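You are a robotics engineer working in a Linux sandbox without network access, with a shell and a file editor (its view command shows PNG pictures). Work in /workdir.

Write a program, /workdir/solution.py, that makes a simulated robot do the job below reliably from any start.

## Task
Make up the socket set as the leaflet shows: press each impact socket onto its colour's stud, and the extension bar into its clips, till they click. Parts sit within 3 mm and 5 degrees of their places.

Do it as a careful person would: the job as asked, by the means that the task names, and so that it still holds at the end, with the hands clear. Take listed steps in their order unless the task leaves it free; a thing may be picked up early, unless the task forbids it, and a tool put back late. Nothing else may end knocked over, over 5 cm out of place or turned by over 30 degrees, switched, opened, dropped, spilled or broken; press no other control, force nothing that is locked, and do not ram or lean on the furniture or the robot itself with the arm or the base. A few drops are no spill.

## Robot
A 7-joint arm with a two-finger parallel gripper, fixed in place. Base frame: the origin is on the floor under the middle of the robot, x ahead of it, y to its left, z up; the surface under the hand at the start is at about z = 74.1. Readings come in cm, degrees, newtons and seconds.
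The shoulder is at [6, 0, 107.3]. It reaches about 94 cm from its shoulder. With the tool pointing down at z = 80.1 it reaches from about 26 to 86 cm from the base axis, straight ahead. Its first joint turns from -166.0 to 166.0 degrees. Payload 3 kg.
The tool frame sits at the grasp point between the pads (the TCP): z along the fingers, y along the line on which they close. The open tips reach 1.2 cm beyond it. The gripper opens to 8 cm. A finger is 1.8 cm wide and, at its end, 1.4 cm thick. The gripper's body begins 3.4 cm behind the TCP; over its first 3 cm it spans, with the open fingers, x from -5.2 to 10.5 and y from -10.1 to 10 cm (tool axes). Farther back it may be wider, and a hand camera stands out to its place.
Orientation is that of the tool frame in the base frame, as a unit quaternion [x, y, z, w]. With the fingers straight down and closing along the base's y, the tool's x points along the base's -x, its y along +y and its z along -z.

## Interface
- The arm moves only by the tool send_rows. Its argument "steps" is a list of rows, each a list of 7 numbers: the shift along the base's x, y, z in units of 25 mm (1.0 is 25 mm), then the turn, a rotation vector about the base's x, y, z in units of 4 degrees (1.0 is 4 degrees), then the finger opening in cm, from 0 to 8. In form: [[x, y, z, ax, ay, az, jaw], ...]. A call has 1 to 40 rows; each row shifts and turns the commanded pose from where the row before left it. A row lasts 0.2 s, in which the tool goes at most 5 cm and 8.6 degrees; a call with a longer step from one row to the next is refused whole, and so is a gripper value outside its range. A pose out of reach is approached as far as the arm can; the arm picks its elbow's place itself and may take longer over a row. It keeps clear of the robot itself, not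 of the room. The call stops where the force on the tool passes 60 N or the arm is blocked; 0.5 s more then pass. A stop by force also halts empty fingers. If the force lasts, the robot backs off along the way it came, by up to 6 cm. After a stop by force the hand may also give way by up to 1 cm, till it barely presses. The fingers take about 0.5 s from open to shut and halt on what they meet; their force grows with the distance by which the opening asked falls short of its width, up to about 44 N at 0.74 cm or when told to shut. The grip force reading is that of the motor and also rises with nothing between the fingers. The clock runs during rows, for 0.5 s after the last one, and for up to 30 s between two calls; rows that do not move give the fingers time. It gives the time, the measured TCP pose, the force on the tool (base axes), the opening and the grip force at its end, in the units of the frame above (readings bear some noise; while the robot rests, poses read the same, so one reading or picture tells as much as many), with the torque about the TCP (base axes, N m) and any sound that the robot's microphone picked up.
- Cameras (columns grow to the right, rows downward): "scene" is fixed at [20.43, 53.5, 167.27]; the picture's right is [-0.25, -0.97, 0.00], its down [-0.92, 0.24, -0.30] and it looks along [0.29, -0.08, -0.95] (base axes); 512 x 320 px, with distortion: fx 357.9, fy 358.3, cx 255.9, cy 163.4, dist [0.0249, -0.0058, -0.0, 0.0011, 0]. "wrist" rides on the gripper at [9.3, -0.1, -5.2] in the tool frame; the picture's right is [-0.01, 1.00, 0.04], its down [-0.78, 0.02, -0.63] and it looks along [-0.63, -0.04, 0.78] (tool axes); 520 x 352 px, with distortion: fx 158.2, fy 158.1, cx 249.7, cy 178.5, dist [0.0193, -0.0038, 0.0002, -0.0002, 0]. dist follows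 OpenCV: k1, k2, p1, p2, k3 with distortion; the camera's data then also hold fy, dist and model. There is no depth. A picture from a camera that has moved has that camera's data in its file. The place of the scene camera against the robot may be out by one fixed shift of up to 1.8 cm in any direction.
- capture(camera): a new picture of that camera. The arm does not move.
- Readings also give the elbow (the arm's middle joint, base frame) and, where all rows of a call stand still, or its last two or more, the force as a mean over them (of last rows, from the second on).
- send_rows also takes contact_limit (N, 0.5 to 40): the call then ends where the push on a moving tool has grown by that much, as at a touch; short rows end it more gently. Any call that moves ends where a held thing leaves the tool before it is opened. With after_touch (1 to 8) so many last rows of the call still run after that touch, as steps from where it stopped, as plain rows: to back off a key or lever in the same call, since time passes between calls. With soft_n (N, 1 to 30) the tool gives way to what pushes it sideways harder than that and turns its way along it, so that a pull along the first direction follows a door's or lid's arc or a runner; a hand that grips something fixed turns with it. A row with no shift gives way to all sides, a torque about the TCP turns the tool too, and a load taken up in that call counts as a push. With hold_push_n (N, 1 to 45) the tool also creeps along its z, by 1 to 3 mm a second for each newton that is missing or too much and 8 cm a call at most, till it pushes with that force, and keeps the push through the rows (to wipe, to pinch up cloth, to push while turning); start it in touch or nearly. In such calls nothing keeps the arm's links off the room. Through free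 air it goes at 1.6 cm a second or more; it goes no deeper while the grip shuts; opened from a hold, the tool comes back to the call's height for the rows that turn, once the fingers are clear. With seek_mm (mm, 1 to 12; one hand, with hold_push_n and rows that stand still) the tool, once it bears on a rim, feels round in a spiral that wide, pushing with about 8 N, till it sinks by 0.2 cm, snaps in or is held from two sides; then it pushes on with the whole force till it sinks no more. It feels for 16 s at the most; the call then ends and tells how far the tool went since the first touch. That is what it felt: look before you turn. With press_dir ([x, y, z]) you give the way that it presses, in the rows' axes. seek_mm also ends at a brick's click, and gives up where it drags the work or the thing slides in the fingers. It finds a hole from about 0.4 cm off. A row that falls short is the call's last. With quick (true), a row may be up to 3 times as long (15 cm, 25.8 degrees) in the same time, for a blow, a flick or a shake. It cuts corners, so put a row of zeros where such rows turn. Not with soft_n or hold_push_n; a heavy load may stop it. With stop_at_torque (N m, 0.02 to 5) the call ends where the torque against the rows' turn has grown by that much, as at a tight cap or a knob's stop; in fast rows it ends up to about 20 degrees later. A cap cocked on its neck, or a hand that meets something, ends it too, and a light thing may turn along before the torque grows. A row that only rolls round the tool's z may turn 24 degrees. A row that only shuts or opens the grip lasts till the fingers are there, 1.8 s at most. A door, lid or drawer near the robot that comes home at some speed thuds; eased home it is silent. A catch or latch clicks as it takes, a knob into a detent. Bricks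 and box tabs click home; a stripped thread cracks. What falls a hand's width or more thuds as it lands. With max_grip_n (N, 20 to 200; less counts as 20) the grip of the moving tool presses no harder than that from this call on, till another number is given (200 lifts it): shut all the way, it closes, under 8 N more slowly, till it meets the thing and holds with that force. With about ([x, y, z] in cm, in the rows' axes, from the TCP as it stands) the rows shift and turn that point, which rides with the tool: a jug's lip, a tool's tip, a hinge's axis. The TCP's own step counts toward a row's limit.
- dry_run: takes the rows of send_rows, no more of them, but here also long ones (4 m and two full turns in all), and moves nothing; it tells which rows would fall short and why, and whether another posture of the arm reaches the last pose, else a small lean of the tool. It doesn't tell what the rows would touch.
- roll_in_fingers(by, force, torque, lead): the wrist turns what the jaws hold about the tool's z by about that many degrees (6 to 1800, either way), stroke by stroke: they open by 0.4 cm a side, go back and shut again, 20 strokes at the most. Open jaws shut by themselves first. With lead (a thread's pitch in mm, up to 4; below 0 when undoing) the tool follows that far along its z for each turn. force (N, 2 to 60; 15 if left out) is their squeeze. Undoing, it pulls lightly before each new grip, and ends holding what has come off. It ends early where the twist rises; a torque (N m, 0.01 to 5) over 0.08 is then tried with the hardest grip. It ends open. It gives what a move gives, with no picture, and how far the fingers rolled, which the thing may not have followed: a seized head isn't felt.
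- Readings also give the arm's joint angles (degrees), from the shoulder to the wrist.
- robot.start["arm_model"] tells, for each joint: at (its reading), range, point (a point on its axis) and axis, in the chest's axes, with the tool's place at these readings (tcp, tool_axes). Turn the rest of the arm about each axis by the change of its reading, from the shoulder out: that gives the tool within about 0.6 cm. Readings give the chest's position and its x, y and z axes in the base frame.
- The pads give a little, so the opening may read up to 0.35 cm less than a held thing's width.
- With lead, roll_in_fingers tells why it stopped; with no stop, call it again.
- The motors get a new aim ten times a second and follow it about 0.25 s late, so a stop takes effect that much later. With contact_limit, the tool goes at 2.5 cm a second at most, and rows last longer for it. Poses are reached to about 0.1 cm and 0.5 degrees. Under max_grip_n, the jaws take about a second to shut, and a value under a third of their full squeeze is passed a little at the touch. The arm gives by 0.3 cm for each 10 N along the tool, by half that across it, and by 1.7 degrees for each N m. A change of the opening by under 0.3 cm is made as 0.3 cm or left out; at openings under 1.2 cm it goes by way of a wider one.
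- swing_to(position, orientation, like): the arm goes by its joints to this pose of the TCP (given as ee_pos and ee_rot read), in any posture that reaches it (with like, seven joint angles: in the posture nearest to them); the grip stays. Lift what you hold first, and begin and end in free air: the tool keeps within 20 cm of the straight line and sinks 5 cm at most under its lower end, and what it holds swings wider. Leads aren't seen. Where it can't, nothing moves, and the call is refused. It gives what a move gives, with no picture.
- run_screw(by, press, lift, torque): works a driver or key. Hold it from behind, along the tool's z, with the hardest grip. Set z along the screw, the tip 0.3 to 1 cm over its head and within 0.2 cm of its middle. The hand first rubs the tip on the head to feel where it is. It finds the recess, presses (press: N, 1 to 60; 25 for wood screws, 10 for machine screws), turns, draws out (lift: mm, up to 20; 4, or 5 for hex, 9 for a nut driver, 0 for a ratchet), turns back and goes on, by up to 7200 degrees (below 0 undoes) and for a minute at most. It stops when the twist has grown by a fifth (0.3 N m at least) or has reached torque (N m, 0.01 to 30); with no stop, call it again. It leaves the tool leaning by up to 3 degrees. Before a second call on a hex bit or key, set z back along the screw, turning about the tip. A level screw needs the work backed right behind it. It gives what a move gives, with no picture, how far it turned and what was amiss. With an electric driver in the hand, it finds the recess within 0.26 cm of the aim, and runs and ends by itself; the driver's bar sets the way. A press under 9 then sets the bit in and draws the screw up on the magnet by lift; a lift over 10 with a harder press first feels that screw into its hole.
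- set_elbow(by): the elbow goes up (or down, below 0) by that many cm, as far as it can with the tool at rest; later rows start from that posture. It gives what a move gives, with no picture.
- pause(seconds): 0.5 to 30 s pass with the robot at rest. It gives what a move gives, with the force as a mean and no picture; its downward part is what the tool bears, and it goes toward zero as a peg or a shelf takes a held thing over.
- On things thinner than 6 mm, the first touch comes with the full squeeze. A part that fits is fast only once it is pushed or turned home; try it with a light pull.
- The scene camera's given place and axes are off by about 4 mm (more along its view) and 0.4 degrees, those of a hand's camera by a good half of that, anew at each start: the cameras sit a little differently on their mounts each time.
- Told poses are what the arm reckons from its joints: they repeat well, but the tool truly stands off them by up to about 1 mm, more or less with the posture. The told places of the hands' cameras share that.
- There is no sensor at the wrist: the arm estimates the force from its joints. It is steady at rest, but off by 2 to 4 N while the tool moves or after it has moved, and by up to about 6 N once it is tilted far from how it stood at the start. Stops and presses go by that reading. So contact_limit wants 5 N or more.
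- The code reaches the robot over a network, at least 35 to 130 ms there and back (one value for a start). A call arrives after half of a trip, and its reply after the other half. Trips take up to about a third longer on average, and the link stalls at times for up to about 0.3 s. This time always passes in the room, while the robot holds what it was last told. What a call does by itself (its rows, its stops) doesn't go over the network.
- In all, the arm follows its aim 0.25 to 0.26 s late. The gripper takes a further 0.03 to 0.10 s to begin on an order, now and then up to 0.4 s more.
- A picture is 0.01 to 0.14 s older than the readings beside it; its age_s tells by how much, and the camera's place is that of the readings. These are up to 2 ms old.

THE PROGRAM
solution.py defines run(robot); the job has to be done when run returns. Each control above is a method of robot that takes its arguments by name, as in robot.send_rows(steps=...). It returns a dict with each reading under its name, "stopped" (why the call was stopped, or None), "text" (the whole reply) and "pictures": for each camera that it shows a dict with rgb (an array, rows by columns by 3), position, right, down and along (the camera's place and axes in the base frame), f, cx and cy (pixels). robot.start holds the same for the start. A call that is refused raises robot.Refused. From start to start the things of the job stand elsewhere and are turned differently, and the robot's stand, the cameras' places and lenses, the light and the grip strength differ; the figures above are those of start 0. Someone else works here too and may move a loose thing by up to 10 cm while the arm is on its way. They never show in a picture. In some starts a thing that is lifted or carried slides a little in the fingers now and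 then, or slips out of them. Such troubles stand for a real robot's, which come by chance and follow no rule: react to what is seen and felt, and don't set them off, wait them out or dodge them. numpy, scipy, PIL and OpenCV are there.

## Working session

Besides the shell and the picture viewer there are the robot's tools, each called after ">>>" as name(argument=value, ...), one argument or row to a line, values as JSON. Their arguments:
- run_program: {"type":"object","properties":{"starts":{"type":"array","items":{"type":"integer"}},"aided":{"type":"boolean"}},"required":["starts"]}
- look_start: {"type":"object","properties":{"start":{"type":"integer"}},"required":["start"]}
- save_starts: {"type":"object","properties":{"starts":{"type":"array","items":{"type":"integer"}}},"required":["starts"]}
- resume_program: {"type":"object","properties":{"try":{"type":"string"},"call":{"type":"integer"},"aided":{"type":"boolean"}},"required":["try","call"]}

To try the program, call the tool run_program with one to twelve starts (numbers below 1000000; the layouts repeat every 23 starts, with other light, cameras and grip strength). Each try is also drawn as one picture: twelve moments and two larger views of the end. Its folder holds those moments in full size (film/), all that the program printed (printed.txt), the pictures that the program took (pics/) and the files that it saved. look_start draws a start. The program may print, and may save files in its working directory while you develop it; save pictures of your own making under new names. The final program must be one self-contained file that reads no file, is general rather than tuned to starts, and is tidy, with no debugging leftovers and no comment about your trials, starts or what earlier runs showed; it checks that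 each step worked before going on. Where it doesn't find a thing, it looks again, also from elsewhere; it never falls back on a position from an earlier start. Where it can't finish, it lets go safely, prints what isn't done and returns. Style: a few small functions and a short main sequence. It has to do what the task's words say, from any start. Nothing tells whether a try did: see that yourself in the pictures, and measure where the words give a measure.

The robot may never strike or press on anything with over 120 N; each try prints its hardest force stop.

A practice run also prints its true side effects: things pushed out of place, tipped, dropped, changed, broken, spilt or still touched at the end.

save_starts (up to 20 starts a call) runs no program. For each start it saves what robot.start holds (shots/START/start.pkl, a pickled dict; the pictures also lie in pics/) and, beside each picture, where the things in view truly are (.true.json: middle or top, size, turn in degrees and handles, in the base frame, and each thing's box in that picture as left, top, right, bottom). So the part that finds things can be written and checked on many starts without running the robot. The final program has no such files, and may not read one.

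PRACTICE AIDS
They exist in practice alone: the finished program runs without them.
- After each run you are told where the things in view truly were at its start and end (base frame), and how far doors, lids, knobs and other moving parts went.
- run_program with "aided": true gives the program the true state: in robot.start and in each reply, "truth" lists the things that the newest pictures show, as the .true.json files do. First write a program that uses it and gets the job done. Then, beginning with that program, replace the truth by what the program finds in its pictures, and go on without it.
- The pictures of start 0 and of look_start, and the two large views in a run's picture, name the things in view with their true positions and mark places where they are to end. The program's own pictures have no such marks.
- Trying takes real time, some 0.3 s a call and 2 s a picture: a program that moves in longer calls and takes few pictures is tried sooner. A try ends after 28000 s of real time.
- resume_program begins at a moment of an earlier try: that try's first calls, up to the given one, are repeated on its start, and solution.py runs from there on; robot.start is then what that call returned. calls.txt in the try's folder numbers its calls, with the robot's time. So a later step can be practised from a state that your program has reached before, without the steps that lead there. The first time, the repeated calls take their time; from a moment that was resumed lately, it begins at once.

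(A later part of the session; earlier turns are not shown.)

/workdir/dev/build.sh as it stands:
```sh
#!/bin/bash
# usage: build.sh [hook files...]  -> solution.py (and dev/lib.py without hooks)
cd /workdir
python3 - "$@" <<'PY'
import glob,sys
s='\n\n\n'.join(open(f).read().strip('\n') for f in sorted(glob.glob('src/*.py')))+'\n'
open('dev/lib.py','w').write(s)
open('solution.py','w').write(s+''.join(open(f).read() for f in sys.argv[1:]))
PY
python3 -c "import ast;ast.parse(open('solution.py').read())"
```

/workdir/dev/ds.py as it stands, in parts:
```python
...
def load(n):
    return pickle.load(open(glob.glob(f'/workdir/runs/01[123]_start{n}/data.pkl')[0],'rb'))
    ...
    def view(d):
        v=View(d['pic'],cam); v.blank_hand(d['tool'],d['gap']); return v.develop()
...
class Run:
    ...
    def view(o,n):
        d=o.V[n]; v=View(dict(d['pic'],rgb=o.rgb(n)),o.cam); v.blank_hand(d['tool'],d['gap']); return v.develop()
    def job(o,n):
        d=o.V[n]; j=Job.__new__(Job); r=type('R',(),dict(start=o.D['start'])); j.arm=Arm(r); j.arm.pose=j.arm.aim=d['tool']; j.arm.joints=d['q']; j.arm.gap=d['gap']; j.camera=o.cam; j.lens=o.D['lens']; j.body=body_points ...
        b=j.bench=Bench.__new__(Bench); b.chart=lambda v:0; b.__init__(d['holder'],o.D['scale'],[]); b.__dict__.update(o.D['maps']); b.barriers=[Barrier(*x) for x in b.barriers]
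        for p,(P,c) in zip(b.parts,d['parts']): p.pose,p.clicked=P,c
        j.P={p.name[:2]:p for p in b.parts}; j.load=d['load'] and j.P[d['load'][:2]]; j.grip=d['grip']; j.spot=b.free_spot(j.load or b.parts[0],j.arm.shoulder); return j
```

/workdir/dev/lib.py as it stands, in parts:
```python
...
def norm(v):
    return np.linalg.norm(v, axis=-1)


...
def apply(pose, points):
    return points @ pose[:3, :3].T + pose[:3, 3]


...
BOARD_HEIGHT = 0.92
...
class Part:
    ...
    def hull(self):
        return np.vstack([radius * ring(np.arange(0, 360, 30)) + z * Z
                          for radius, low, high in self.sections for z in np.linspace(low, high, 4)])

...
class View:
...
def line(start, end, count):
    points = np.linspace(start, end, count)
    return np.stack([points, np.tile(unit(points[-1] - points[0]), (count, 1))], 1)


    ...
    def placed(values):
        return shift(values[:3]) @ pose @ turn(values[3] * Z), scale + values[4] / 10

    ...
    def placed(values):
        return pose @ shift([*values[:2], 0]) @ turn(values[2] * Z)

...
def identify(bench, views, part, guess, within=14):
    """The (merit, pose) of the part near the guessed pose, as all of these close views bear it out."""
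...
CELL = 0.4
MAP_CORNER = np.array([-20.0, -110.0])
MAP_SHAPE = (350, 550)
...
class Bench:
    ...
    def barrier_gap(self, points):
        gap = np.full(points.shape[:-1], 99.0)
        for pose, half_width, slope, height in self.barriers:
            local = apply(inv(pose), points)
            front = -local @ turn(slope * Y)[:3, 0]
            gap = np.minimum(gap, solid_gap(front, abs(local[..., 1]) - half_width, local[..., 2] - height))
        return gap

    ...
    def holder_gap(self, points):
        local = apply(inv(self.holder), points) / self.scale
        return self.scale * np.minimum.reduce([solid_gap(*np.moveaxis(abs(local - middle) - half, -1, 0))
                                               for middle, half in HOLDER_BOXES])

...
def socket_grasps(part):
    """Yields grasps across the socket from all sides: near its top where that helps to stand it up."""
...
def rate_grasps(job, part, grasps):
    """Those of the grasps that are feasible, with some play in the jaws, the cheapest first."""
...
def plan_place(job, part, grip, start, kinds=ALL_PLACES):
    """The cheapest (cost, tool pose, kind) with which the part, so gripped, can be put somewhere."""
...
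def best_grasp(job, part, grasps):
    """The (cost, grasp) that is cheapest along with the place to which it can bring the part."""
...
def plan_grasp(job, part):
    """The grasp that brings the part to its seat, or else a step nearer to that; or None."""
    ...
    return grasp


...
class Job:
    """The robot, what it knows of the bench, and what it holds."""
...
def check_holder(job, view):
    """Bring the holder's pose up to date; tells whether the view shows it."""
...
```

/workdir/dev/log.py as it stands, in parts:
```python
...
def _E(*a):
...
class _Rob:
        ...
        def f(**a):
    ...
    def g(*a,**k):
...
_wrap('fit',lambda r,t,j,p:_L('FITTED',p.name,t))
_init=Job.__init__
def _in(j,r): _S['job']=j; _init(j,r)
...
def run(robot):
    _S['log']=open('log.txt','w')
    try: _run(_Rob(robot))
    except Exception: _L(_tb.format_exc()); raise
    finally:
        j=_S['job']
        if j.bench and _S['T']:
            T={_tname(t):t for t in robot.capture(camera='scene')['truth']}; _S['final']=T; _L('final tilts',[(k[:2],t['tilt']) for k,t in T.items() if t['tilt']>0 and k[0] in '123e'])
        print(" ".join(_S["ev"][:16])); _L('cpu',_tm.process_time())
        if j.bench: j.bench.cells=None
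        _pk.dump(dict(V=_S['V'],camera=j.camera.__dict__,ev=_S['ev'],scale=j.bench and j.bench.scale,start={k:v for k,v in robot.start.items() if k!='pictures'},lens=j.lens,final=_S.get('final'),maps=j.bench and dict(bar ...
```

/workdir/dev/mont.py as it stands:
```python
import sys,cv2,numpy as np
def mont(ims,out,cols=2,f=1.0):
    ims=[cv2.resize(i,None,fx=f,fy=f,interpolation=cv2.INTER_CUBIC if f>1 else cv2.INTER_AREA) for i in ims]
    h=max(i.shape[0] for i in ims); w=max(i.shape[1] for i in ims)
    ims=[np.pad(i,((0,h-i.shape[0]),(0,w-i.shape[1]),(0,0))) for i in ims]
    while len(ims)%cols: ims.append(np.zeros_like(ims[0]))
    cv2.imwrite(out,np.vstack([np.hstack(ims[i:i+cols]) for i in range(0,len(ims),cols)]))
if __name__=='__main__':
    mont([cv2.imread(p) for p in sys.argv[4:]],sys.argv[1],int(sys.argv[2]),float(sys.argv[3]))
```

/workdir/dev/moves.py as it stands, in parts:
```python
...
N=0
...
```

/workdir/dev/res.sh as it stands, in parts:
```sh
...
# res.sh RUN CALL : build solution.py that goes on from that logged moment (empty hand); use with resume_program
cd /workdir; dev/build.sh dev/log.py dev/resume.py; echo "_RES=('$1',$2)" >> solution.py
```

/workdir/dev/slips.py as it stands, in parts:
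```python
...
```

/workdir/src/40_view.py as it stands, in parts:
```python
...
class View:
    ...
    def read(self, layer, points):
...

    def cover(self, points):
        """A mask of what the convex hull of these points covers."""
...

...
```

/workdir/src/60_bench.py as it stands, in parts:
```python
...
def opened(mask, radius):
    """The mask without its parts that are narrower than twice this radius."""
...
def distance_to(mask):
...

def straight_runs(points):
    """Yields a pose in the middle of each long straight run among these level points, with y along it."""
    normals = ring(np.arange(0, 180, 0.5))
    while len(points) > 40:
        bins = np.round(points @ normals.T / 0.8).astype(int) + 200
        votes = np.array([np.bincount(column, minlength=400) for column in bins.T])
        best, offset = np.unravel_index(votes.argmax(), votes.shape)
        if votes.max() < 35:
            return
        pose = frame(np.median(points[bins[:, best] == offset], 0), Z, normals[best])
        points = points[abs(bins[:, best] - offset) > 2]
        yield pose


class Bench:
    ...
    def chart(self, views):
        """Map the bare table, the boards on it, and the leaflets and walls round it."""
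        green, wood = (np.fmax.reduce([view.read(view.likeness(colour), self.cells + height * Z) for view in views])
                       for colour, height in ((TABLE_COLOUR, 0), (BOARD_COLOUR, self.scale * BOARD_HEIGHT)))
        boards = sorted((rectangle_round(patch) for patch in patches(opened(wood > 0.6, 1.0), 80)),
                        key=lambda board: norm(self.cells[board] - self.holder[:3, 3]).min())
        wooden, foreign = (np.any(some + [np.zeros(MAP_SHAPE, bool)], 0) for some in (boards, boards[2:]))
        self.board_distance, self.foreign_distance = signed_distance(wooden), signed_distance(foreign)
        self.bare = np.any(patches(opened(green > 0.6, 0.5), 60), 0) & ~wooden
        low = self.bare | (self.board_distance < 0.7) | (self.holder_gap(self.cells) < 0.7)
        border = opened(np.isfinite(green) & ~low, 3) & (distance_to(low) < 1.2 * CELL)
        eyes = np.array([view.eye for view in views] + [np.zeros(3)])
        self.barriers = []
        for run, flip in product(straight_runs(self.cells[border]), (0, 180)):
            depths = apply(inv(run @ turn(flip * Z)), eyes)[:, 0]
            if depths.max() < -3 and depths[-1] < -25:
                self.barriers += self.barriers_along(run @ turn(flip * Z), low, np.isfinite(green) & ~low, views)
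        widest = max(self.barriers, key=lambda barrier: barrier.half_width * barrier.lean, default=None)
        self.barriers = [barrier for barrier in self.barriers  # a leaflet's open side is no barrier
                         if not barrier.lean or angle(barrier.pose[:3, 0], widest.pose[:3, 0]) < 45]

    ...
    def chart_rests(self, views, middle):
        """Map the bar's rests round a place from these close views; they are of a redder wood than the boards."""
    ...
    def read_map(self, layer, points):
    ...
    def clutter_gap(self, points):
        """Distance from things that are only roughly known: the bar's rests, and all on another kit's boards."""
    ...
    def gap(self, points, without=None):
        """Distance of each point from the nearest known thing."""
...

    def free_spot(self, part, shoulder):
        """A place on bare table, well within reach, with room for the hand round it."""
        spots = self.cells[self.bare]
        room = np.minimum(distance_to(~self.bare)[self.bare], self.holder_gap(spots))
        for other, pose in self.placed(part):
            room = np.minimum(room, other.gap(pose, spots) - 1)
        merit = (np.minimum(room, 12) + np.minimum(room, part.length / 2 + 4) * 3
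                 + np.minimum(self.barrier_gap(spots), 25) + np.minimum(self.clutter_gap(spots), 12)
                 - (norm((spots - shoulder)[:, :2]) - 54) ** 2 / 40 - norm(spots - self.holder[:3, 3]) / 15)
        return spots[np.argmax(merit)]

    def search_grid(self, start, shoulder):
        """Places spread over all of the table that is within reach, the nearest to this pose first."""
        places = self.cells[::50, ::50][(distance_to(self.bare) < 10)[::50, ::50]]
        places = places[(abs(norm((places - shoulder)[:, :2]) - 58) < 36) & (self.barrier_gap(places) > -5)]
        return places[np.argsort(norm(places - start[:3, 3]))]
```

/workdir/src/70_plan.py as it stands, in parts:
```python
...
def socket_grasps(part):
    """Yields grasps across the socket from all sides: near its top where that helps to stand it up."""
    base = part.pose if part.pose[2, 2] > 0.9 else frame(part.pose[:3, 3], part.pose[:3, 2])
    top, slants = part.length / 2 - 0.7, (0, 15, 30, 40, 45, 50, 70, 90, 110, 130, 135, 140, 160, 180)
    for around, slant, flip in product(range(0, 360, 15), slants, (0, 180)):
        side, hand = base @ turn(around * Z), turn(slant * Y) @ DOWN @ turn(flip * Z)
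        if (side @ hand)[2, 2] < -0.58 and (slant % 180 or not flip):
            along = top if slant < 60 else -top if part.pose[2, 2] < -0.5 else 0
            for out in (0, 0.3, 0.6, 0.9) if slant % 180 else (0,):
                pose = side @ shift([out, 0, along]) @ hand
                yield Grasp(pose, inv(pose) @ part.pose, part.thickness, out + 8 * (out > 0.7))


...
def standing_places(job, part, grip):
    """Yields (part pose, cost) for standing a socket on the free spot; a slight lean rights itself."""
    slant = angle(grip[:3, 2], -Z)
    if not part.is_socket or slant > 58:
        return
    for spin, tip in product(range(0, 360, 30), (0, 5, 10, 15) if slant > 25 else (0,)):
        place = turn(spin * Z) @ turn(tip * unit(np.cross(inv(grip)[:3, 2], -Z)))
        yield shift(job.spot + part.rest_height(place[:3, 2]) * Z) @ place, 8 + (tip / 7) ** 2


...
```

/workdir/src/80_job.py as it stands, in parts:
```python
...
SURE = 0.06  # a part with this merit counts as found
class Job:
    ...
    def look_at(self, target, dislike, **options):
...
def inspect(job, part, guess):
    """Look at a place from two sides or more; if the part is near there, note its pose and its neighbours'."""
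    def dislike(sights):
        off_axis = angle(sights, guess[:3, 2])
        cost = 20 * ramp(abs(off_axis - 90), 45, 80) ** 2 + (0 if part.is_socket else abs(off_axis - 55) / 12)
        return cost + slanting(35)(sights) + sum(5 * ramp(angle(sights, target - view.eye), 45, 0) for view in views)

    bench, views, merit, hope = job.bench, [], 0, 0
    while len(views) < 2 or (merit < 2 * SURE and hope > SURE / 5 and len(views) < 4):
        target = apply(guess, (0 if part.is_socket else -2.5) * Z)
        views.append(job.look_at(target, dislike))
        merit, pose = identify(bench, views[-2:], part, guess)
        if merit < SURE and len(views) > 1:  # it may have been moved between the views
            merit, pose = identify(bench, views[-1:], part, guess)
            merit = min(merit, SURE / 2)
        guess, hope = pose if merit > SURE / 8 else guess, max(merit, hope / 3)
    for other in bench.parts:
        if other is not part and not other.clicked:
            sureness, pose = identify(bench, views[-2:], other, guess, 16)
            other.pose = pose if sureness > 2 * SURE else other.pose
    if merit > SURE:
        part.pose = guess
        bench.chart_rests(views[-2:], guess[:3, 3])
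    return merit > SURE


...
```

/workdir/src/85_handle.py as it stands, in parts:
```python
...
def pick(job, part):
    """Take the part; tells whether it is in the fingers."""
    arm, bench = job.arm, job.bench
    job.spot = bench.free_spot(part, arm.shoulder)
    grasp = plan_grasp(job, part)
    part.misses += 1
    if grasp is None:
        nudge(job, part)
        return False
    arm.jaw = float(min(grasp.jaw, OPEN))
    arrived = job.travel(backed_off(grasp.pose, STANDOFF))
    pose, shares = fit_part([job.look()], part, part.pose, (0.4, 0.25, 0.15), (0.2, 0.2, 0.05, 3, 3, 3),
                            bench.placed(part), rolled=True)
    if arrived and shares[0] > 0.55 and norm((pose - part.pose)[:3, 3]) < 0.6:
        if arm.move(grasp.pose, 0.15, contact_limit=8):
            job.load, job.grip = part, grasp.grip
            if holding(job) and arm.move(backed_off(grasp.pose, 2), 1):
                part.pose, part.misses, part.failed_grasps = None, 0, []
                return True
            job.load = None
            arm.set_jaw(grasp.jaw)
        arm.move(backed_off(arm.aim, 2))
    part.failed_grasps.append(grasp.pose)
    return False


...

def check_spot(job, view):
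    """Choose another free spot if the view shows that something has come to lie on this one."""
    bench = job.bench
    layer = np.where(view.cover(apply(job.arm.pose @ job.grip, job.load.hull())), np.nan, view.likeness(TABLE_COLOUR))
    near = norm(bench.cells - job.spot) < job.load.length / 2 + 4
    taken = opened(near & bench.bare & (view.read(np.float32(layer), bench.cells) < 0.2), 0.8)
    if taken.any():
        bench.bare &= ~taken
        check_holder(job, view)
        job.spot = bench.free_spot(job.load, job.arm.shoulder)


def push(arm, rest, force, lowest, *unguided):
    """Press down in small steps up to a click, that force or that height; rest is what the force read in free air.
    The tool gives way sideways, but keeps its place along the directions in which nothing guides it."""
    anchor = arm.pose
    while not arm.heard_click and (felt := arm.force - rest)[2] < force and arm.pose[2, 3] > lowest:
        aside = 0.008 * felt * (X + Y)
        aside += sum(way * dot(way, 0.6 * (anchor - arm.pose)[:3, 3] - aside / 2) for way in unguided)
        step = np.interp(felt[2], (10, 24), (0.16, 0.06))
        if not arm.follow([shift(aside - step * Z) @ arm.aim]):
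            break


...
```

```bash
cd /workdir/dev; python3 slips.py '035*' '033*' '034*' | cut -c1-400; cd ..; python3 - <<'E'
import sys; sys.path.insert(0,'dev')
import os; os.chdir('dev')
from ds import *
ims=[]
for s in (48,44,42,46):
    R=Run('040_start%d'%s); n=[k for k in R.V if k>50][0]; j=R.job(n); b=j.bench
    im=np.zeros(MAP_SHAPE+(3,),np.uint8); im[b.bare]=(60,120,60); im[b.board_distance<0]=(80,140,200); im[b.foreign_distance<0]=(40,60,160); im[b.holder_gap(b.cells)<0.1]=(120,120,120); im[(b.barrier_gap(b.cells+Z)<0)]//=2
    px=lambda p:tuple(int(x) for x in ((p[:2]-MAP_CORNER)/CELL)[::-1])
    for p,P in b.placed(): cv2.circle(im,px(P[:3,3]),4,(255,255,255) if abs(P[2,2])<.5 else (0,0,0),-1)
    cv2.circle(im,px(j.spot),6,(0,0,255),2); cv2.circle(im,px(j.arm.shoulder),8,(255,0,0),2); cv2.circle(im,px(j.arm.shoulder),int(89/CELL),(255,0,0),1)
    ims.append(im[::-1,::-1])
cv2.imwrite('/workdir/v/b.png',np.vstack([np.hstack(ims[:2]),np.hstack(ims[2:])]))
E
```

```text
10 15 se+1 h10 d2 | 21 se+2 h11 d3
15 
16 30 se+1 h6 d2 | 15 sw+3 h10 d0 | 15 se+4 h14 d9 | 15 se+4 h13 d4 | 15 se+2 h11 d3 | 21 se+2 h10 d2 | 19 se+1 h9 d0
17 15 se+2 h11 d4 | 15 se+12 h8 d3 | 21 se+8 h8 d6 | 21 se+33 h5 d18 | 21 se+1 h11 d0 | 21 se+2 h11 d4 | 21 se+4 h13 d18 | ex se+1 h9 d0
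19 
20 
20 
21 
22 
28 27 se+6 h12 d1 | 27 se+8 h12 d1 | 17 se+2 h10 d10 | 19 se+1 h11 d3
3 
8 21 se+2 h11 d4
0 17 se+2 h11 d6 | 15 se+2 h10 d3 | 21 se+2 h10 d2 | 21 se+2 h11 d6 | 21 se+2 h11 d7 | 19 se+2 h11 d7 | ex se+2 h9 d6 | ex se+2 h9 d52
12 24 se+2 h12 d6 | 24 se+2 h12 d7 | 24 se+2 h11 d3 | 22 se+2 h11 d6 | 27 se+2 h11 d6 | 15 se+2 h11 d1 | 15 se+2 h11 d6 | 15 se+2 h11 d17 | 15 se+2 h10 d4 | 15 se+2 h11 d17 | 15 se+2 h10 d3 | 15 se+2 h10 d2 | 15 se+2 h10 d2 | 15 se+2 h11 d17 | 15 se+2 h11 d6
14 22 se+2 h11 d6 | 22 se+2 h11 d4 | 22 se+2 h11 d4 | 22 se+2 h11 d5 | 22 se+2 h11 d6 | 22 se+2 h11 d6 | 22 se+2 h11 d7 | 27 se+2 h11 d10 | 27 se+2 h11 d8 | 15 se+2 h11 d3 | ex se+2 h10 d4
4 24 se+2 h11 d12 | 24 se+2 h10 d4 | 17 se+2 h10 d11 | 15 se+2 h11 d6 | ex se+2 h10 d9 | ex se+2 h10 d6 | ex se+2 h10 d5
```

View /workdir/v/b.png

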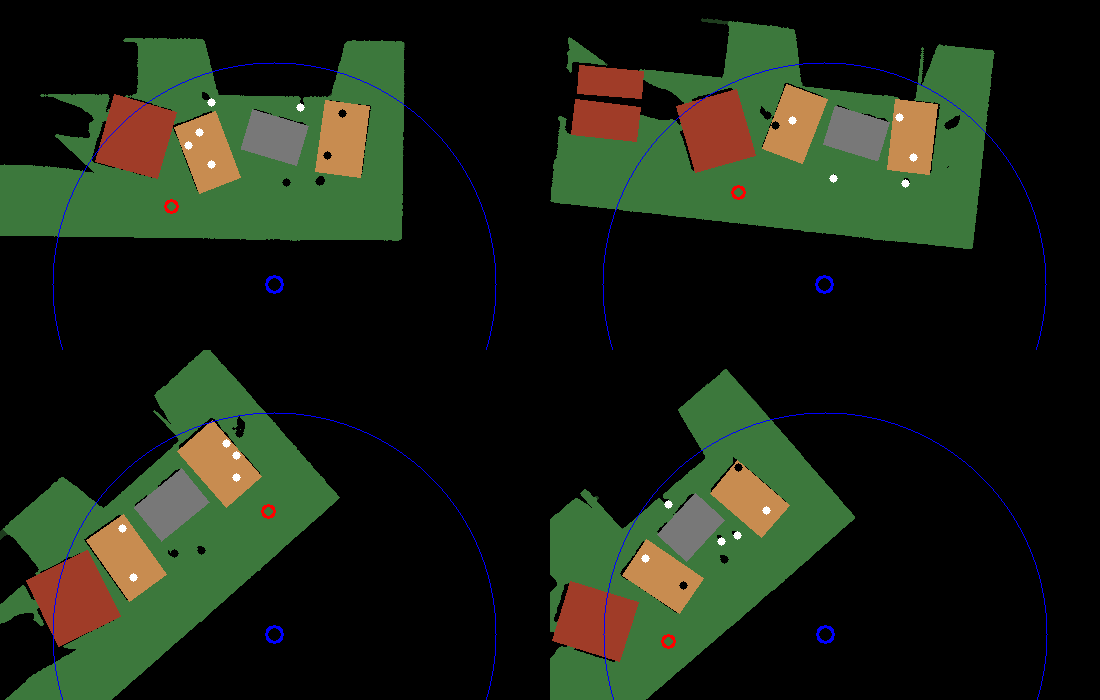

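```bash
cd /workdir && grep -n "ground" src/40_view.py; grep -n "bare" src/*.py | grep -v 60_bench; python3 - <<'E'
p='src/60_bench.py'; s=open(p).read()
a=s.index('    def free_spot'); b=s.index('    def search_grid')
s=s[:a]+'''    def free_spot(self, part, shoulder):
        """A flat place for the part: near it and the holder, far from the table's edge, with room for the hand."""
        spots = self.surface[self.vacant]
        room = np.minimum.reduce([self.holder_gap(spots), self.clutter_gap(spots), self.unknown_distance[self.vacant]]
                                 + [other.gap(pose, spots) - 1 for other, pose in self.placed(part)])
        flat = np.minimum(distance_to(~self.vacant)[self.vacant], room)
        merit = (np.minimum(room, 12) + 4 * np.minimum(flat, part.length / 2 + 3)
                 + np.minimum(self.barrier_gap(spots), 20) + np.minimum(self.edge_distance[self.vacant], 30) / 3
                 - (norm((spots - shoulder)[:, :2]) - 54) ** 2 / 40
                 - (norm(spots - self.holder[:3, 3]) + norm(spots - part.pose[:3, 3])) / 15)
        return spots[np.argmax(merit)]

'''+s[b:]
s=s.replace('''        border = opened(''','''        self.unknown_distance, self.edge_distance = distance_to(opened(~low, 0.8)), distance_to(~hull_round(low))
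        self.vacant = self.bare | ((self.board_distance < -1) & ~foreign)
        self.surface = self.cells + self.scale * BOARD_HEIGHT * wooden[..., None] * Z
        border = opened(''')
s=s.replace('''def straight_runs''','''def hull_round(mask):
    return cv2.fillConvexPoly(np.uint8(mask), cv2.convexHull(cv2.findNonZero(np.uint8(mask))), 1) > 0


def straight_runs''')
s=s.replace("def free_spot(self, part, shoulder):","def free_spot(self, part, start, shoulder):").replace("norm(spots - part.pose[:3, 3])","norm(spots - start[:3, 3])").replace("near it and the holder, far","near its start and the holder, far")
open(p,'w').write(s)
p='src/85_handle.py'; s=open(p).read()
s=s.replace("bench.free_spot(part, arm.shoulder)","bench.free_spot(part, part.pose, arm.shoulder)")
a=s.index('def check_spot'); b=s.index('def push')
s=s[:a]+'''def check_spot(job, view):
    """Choose another free spot if the view shows that something lies on this one."""
    bench, pose = job.bench, job.arm.pose @ job.grip
    layer = np.where(view.cover(apply(pose, job.load.hull())), np.nan, view.ground)
    near = norm(bench.surface - job.spot) < job.load.length / 2 + 4
    taken = opened(near & bench.vacant & (view.read(np.float32(layer), bench.surface) < 0.2), 0.8)
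    if taken.any():
        bench.unknown_distance = np.minimum(bench.unknown_distance, distance_to(taken))
        bench.vacant &= distance_to(taken) > 1
        check_holder(job, view)
        job.spot = bench.free_spot(job.load, pose, job.arm.shoulder)


'''+s[b:]
open(p,'w').write(s)
p='dev/ds.py'; s=open(p).read()
s=s.replace("j.spot=b.free_spot(j.load or b.parts[0],j.arm.shoulder); return j","""upgrade(b); j.spot=b.free_spot(j.load or b.parts[0],b.holder,j.arm.shoulder); return j
def upgrade(b):
    low=b.bare|(b.board_distance<.7)|(b.holder_gap(b.cells)<.7); b.unknown_distance,b.edge_distance=distance_to(opened(~low,.8)),distance_to(~hull_round(low))
    b.vacant=b.bare|((b.board_distance<-1)&(b.foreign_distance>0)); b.surface=b.cells+b.scale*BOARD_HEIGHT*(b.board_distance<0)[...,None]*Z""")
open(p,'w').write(s)
p='dev/log.py'; s=open(p).read()
s=s.replace("('bare','board_distance','foreign_distance')","('bare','board_distance','foreign_distance','unknown_distance','edge_distance','vacant','surface')")
s=s.replace("_init=Job.__init__","""_cs=check_spot
def check_spot(j,v):
    s=j.spot; _cs(j,v)
    if s is not j.spot: _E('respot',float(norm(s-j.spot)))
_init=Job.__init__""")
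open(p,'w').write(s)
E
dev/build.sh dev/log.py; cd dev; cat > t22.py <<'E'
# spots and plan chains for the lying sockets, from logged moments
from ds import *
from multiprocessing import Pool
def one(r):
    R=Run(r); L=open(R.dir+'/log.txt').read().split('\n'); seen=set(); out=r[4:]+':'; im=None
    for l in L:
        w=l.split()
        if ' grasp ' in l and w[3] in ('15','17','19','21','ex') and w[3] not in seen:
            seen.add(w[3]); n=[k for k in R.V if k>int(w[0])][0]; j=R.job(n); b=j.bench; p=j.P[w[3]]
            px=lambda p:tuple(int(x) for x in ((p[:2]-MAP_CORNER)/CELL)[::-1])
            if im is None:
                im=np.zeros(MAP_SHAPE+(3,),np.uint8); im[b.bare]=(60,120,60); im[b.board_distance<0]=(80,140,200); im[b.foreign_distance<0]=(40,60,160); im[b.holder_gap(b.cells)<0.1]=(120,120,120)
                for q,P in b.placed(): cv2.line(im,px(apply(P,q.length/2*Z)),px(apply(P,-q.length/2*Z)),(255,255,255),5)
            if w[3]=='ex': b.chart_rests([R.view(k) for k in [k for k in R.V if k<n][-2:]],p.pose[:3,3])
            j.spot=b.free_spot(p,p.pose,j.arm.shoulder); g=plan_grasp(j,p)
            if g is None: out+=' %s NONE'%w[3]; continue
            c,T,k=plan_place(j,p,g.grip,g.pose); out+=' %s %.0f+%.0f%s'%(w[3],g.cost,c,k.__name__[:2])
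            if k is not seat_places:
                cv2.circle(im,px(j.spot),6,(0,0,255) if p.is_socket else (255,0,0),2); p.pose=T@g.grip; g=plan_grasp(j,p); out+=' >%.0f e%.0f'%(g.cost if g else -1,b.read_map(b.edge_distance,j.spot[None])[0])
            out+=' |'
    return out,cv2.resize(im[::-1,::-1][60:320,40:460],None,fx=.7,fy=.7,interpolation=cv2.INTER_AREA) if im is not None else None
if __name__=='__main__':
    O=Pool(2).map(one,[f.split('/')[-1] for a in sys.argv[1:] for f in sorted(glob.glob('/workdir/runs/'+a))],1)
    for o,_ in O: print(o)
    ims=[i for _,i in O if i is not None]; ims+=[0*ims[0]]*(-len(ims)%5)
    cv2.imwrite('/workdir/v/a.png',np.vstack([np.hstack(ims[i:i+5]) for i in range(0,len(ims),5)]))
E
rm -f ../v/a.png; python3 t22.py '040*' '033_start1[056]' '031_start1[13]' '031_start[69]' '034_start*8' '035_start1?' '028_start7'
```

```text
107:        self.ground = np.maximum(self.likeness(TABLE_COLOUR), self.likeness(BOARD_COLOUR))
src/52_holder.py:41:    """The pose and scale of the bare holder; with calibrate, the errors of the camera's data are learnt too."""
src/52_holder.py:60:    """The pose and scale of the bare holder as this view alone shows them, or None."""
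src/85_handle.py:74:    taken = opened(near & bench.bare & (view.read(np.float32(layer), bench.cells) < 0.2), 0.8)
src/85_handle.py:76:        bench.bare &= ~taken
start40: 17 1+17ly >2 e30 | 15 2+10st >1 e30 | 21 0+17ly >1 e30 | 19 0+18ly >1 e30 | ex 1+0se |
start41: 17 1+18ly >2 e30 | 15 6+11st >0 e30 | 21 1+9st >0 e30 | 19 1+18ly >2 e30 | ex 1+3se |
start42: 17 4+11st >1 e22 | 15 5+11st >0 e21 | 21 1+9st >0 e30 | 19 3+11st >0 e30 | ex 1+1se |
start43: 17 12+18ly >2 e20 | 15 1+19ly >3 e21 | 21 0+17ly >1 e30 | 19 4+10st >0 e30 | ex 1+1se |
start44: 17 1+18ly >2 e24 | 15 2+20ly >5 e24 | 21 0+17ly >2 e34 | 19 1+17ly >3 e34 | ex 1+1se |
start45: 17 3+18ly >2 e33 | 15 1+18ly >2 e33 | 21 10+17ly >1 e33 | 19 4+11st >0 e33 | ex 1+1se |
start46: 17 1+18ly >2 e20 | 15 5+18ly >3 e25 | 21 1+17ly >2 e25 | 19 3+12st >0 e25 | ex 1+1se |
start47: 17 1+18ly >2 e34 | 15 3+18ly >3 e34 | 21 2+17ly >2 e34 | 19 3+12st >0 e34 | ex 7+17ly >1 e20 |
start48: 17 3+18ly >2 e28 | 15 4+18ly >2 e28 |
start49: 17 3+11st >0 e32 | 15 11+18ly >2 e32 | 21 4+13st >0 e32 | 19 1+18ly >2 e32 | ex 1+1se |
start50: 17 3+18ly >2 e20 | 15 2+19ly >4 e20 | 21 1+11st >0 e19 | 19 4+11st >0 e19 |
start51:
start10: 17 1+18ly >2 e34 | 15 1+18ly >2 e34 | 21 2+18ly >1 e34 | 19 4+10st >0 e34 | ex 1+1se |
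start15: 17 8+18ly >2 e29 | 15 2+18ly >2 e29 | 21 1+18ly >1 e29 | 19 1+17ly >2 e30 | ex 10+17ly >1 e21 |
start16: 17 1+18ly >2 e21 | 15 1+18ly >2 e26 | 21 0+17ly >1 e26 | 19 1+17ly >1 e25 | ex 2+0se |
start11: 17 1+18ly >2 e40 | 15 1+18ly >2 e31 | 21 1+17ly >1 e33 | 19 1+18ly >1 e33 | ex 1+1se |
start13: 17 1+18ly >2 e30 | 15 2+18ly >2 e30 | 21 0+17ly >2 e30 | 19 2+18ly >3 e30 | ex 26+17ly >1 e20 |
start6: 17 6+11st >0 e32 | 15 2+10st >0 e32 | 21 2+17ly >1 e32 | 19 4+10st >0 e32 | ex 7+18ly >1 e26 |
start9: 17 1+11st >0 e24 | 15 6+18ly >2 e24 | 21 0+17ly >2 e34 | 19 4+12st >1 e34 | ex 1+1se |
start28: 17 7+18ly >3 e22 | 15 3+13st >0 e22 | 21 3+9st >1 e33 | 19 1+9st >0 e33 | ex 1+1se |
start8: 17 4+18ly >2 e26 | 15 1+18ly >2 e29 | 21 0+17ly >2 e29 | 19 2+18ly >3 e29 | ex 1+1se |
start12: 17 2+18ly >2 e30 | 15 2+12st >1 e30 | 21 2+18ly >1 e30 | 19 7+18ly >1 e30 | ex 7+6se |
start14: 17 2+17ly >2 e22 | 15 15+18ly >2 e21 | 21 2+10st >0 e21 | 19 1+9st >0 e28 | ex 1+1se |
start7: 17 1+18ly >2 e18 | 15 4+11st >0 e32 | 21 0+17ly >2 e30 | 19 3+12st >0 e29 | ex 7+17ly >1 e18 |
```

View /workdir/v/a.png

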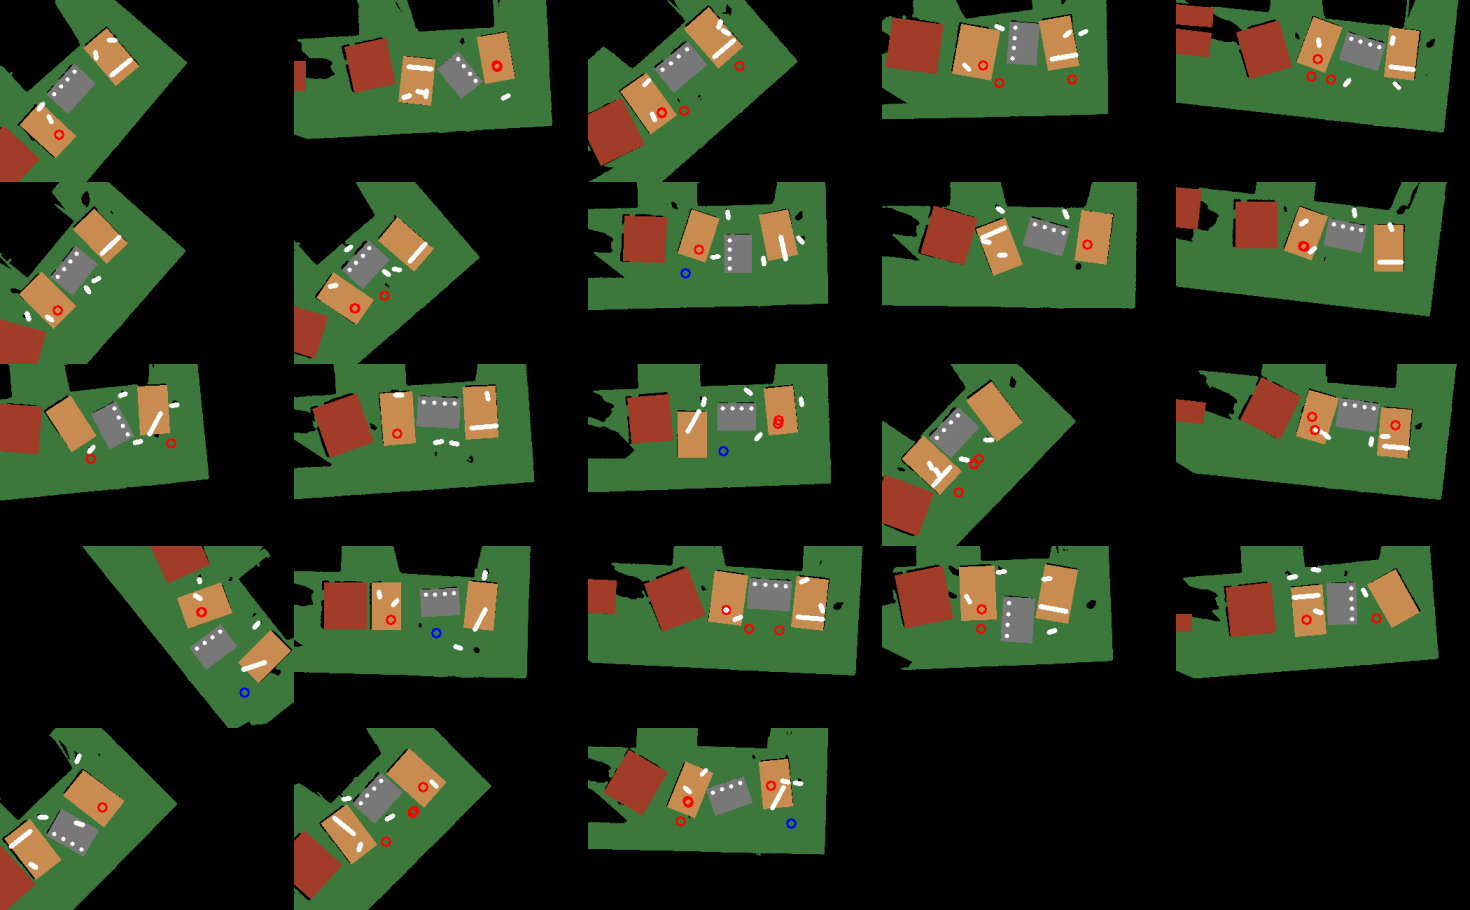

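```bash
cd /workdir/dev; cat > x.py <<'E'
from ds import *
for r,nm in (('040_start40','21'),('040_start44','21'),('033_start16','21')):
    R=Run(r); L=open(R.dir+'/log.txt').read().split('\n'); l=[l for l in L if ' grasp '+nm in l][0]; print(l)
    n=[k for k in R.V if k>int(l.split()[0])][0]; j=R.job(n); b=j.bench; p=j.P[nm]
    old=np.array([float(x) for x in l.split('spot [')[1].split(']')[0].split()])
    for j.spot in (old,b.free_spot(p,p.pose,j.arm.shoulder)):
        G=rate_grasps(j,p,socket_grasps(p)); o=[(g.cost+plan_place(j,p,g.grip,g.pose,[standing_places])[0],g.cost,i) for i,g in enumerate(G) if g.grip[2,2]<-.5 and g.cost<8]
        print(j.spot,len(G),sorted(o)[:2],best_grasp(j,p,socket_grasps(p))[0])
E
python3 x.py; cd ..; for s in 40 41 45 49; do grep " grasp " runs/040_start$s/log.txt | awk '{printf "%s ",$4}'; echo; done
```

```text
427  564  grasp 21 0.76 jaw 4.59 [67.7 76.3 76.7 -0.2  0.1 73.9] grip [-0.   0.   0.3] [-1. -0. -0.] spot [27.2  42.   73.91] 1.05
[27.2  42.   73.91] 67 [] 17.77638318967471
[18.8  60.   74.82] 67 [] 17.682503784806748
825 1119  grasp 21 0.58 jaw 4.51 [10.7 66.9 76.5 -0.   0.6  0. ] grip [ 0.  -0.   0.3] [-1. -0. -0.] spot [42.8  34.4  73.75] 1.21
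[42.8  34.4  73.75] 90 [] 17.826699907556748
[62.   12.8  74.63] 90 [] 17.524868827969097
584  780  grasp 21 0.48 jaw 4.66 [ 64.3  73.5  77.5   0.7   1.  143.9] grip [0.  0.  0.3] [ 1.  0. -0.] spot [38.   34.4  74.68] 1.14
[38.   34.4  74.68] 92 [] 17.737584800547744
[38.4  41.6  74.68] 92 [] 17.682417619904555
24 22 30 27 17 17 17 15 15 15 21 21 21 19 19 19 ex 
24 22 30 30 27 17 17 17 15 15 15 21 21 19 19 19 ex 
24 22 22 30 30 27 17 17 17 15 15 15 21 21 21 19 19 ex 
24 24 22 30 27 17 17 15 15 15 21 21 21 19 19 19 ex 
```

```bash
cd /workdir && python3 - <<'E'
p='src/70_plan.py'; s=open(p).read()
s=s.replace("(0, 15, 30, 40, 45, 50, 70, 90, 110,","(0, 15, 30, 40, 45, 50, 60, 70, 77, 90, 110,").replace("slant > 58:","slant > 85:")
s=s.replace('''    top, slants = part.length / 2 - 0.7, (0''','''    top = part.length / 2 - 0.7
    slants = (0''').replace("along = top if slant < 60 else","along = top if slant < 80 else")
open(p,'w').write(s)
p='src/80_job.py'; s=open(p).read()
old=s[s.index("    bench, views, merit, hope ="):s.index("    for other in bench.parts:\n        if other is not part")]
new='''    bench, views, merit, hope = job.bench, [], 0, 0
    while len(views) < 2 or (merit < 2 * SURE and hope > SURE / 5 and len(views) < 4):
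        target = apply(guess, (0 if part.is_socket else -2.5) * Z)
        views.append(job.look_at(target, dislike))
        earlier = merit if len(views) > 2 else 0
        merit, pose = identify(bench, views[-2:], part, guess)
        if merit > SURE / 2 and norm((pose - guess)[:3, 2:].ravel()) < 0.3:  # another pair of views bears it out
            merit += earlier
        if merit < SURE / 2 and len(views) > 1:  # it may have been moved between the views
            merit, pose = identify(bench, views[-1:], part, guess)
            merit = min(merit, SURE / 2)
        guess, hope = pose if merit > SURE / 8 else guess, max(merit, hope / 3)
'''
s=s.replace(old,new)
open(p,'w').write(s)
E
dev/build.sh dev/log.py; cd dev; python3 t22.py '040*' '033_start1[056]' '031_start1[13]' | cut -c1-110; cd ..; echo false 2-view merits:; grep -hE " id .. 2 " runs/03[345]*/log.txt runs/040*/log.txt | sed 's/\[ */[/g' | python3 -c "
import sys,re,numpy as np
F=[];T=[]
for l in sys.stdin:
    w=l.split(); e=np.linalg.norm([float(x) for x in re.search(r'err\[(.*?)\]',l)[1].split()]); (F if e>2 else T).append((float(w[5]),w[3]))
print([x for x in sorted(F)[::-1] if x[0]>=.02 and x[1]!='ex'],len(F)); print(sorted(T)[:16],len(T))"
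```

```text
start40: 17 1+12st >0 e30 | 15 1+9st >1 e30 | 21 0+17ly >1 e30 | 19 2+12st >0 e30 | ex 1+0se |
start41: 17 1+18ly >2 e30 | 15 2+14st >0 e30 | 21 1+9st >0 e30 | 19 3+12st >0 e30 | ex 1+3se |
start42: 17 4+11st >1 e22 | 15 2+9st >0 e21 | 21 1+9st >0 e30 | 19 1+9st >0 e30 | ex 1+1se |
start43: 17 12+18ly >2 e20 | 15 4+11st >0 e21 | 21 1+12st >0 e30 | 19 2+9st >0 e30 | ex 1+1se |
start44: 17 4+12st >0 e24 | 15 1+21ly >5 e24 | 21 1+12st >0 e34 | 19 1+17ly >2 e34 | ex 1+1se |
start45: 17 3+18ly >2 e33 | 15 3+12st >0 e33 | 21 10+17ly >1 e33 | 19 4+10st >0 e33 | ex 1+1se |
start46: 17 3+13st >0 e20 | 15 5+18ly >3 e25 | 21 1+17ly >2 e25 | 19 3+12st >0 e25 | ex 1+1se |
start47: 17 1+18ly >2 e34 | 15 3+18ly >3 e34 | 21 2+17ly >1 e34 | 19 3+12st >0 e34 | ex 7+17ly >1 e20 |
start48: 17 3+18ly >2 e28 | 15 4+18ly >2 e28 |
start49: 17 3+11st >0 e32 | 15 11+18ly >2 e32 | 21 2+12st >0 e32 | 19 1+18ly >2 e32 | ex 1+1se |
start50: 17 3+18ly >2 e20 | 15 2+19ly >4 e20 | 21 1+11st >0 e19 | 19 4+11st >0 e19 |
start51:
start10: 17 4+12st >0 e34 | 15 1+18ly >2 e34 | 21 2+18ly >1 e34 | 19 3+10st >0 e34 | ex 1+1se |
start15: 17 8+18ly >2 e29 | 15 4+9st >0 e29 | 21 1+12st >0 e29 | 19 1+17ly >1 e30 | ex 10+17ly >1 e21 |
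start16: 17 1+18ly >2 e21 | 15 3+9st >0 e26 | 21 1+14st >0 e26 | 19 2+17ly >1 e25 | ex 2+0se |
start11: 17 3+12st >0 e40 | 15 2+15st >0 e31 | 21 4+12st >0 e33 | 19 3+12st >0 e33 | ex 1+1se |
start13: 17 1+18ly >2 e30 | 15 2+18ly >2 e30 | 21 0+17ly >1 e30 | 19 2+18ly >2 e30 | ex 26+17ly >1 e20 |
false 2-view merits:
[] 72
[(0.0, '19'), (0.0, '19'), (0.0, '19'), (0.0, '19'), (0.0, 'ex'), (0.03, '19'), (0.03, '19'), (0.04, '19'), (0.05, '19'), (0.06, '19'), (0.06, 'ex'), (0.07, 'ex'), (0.08, '17'), (0.08, '19'), (0.08, '22'), (0.08, '24')] 581
```

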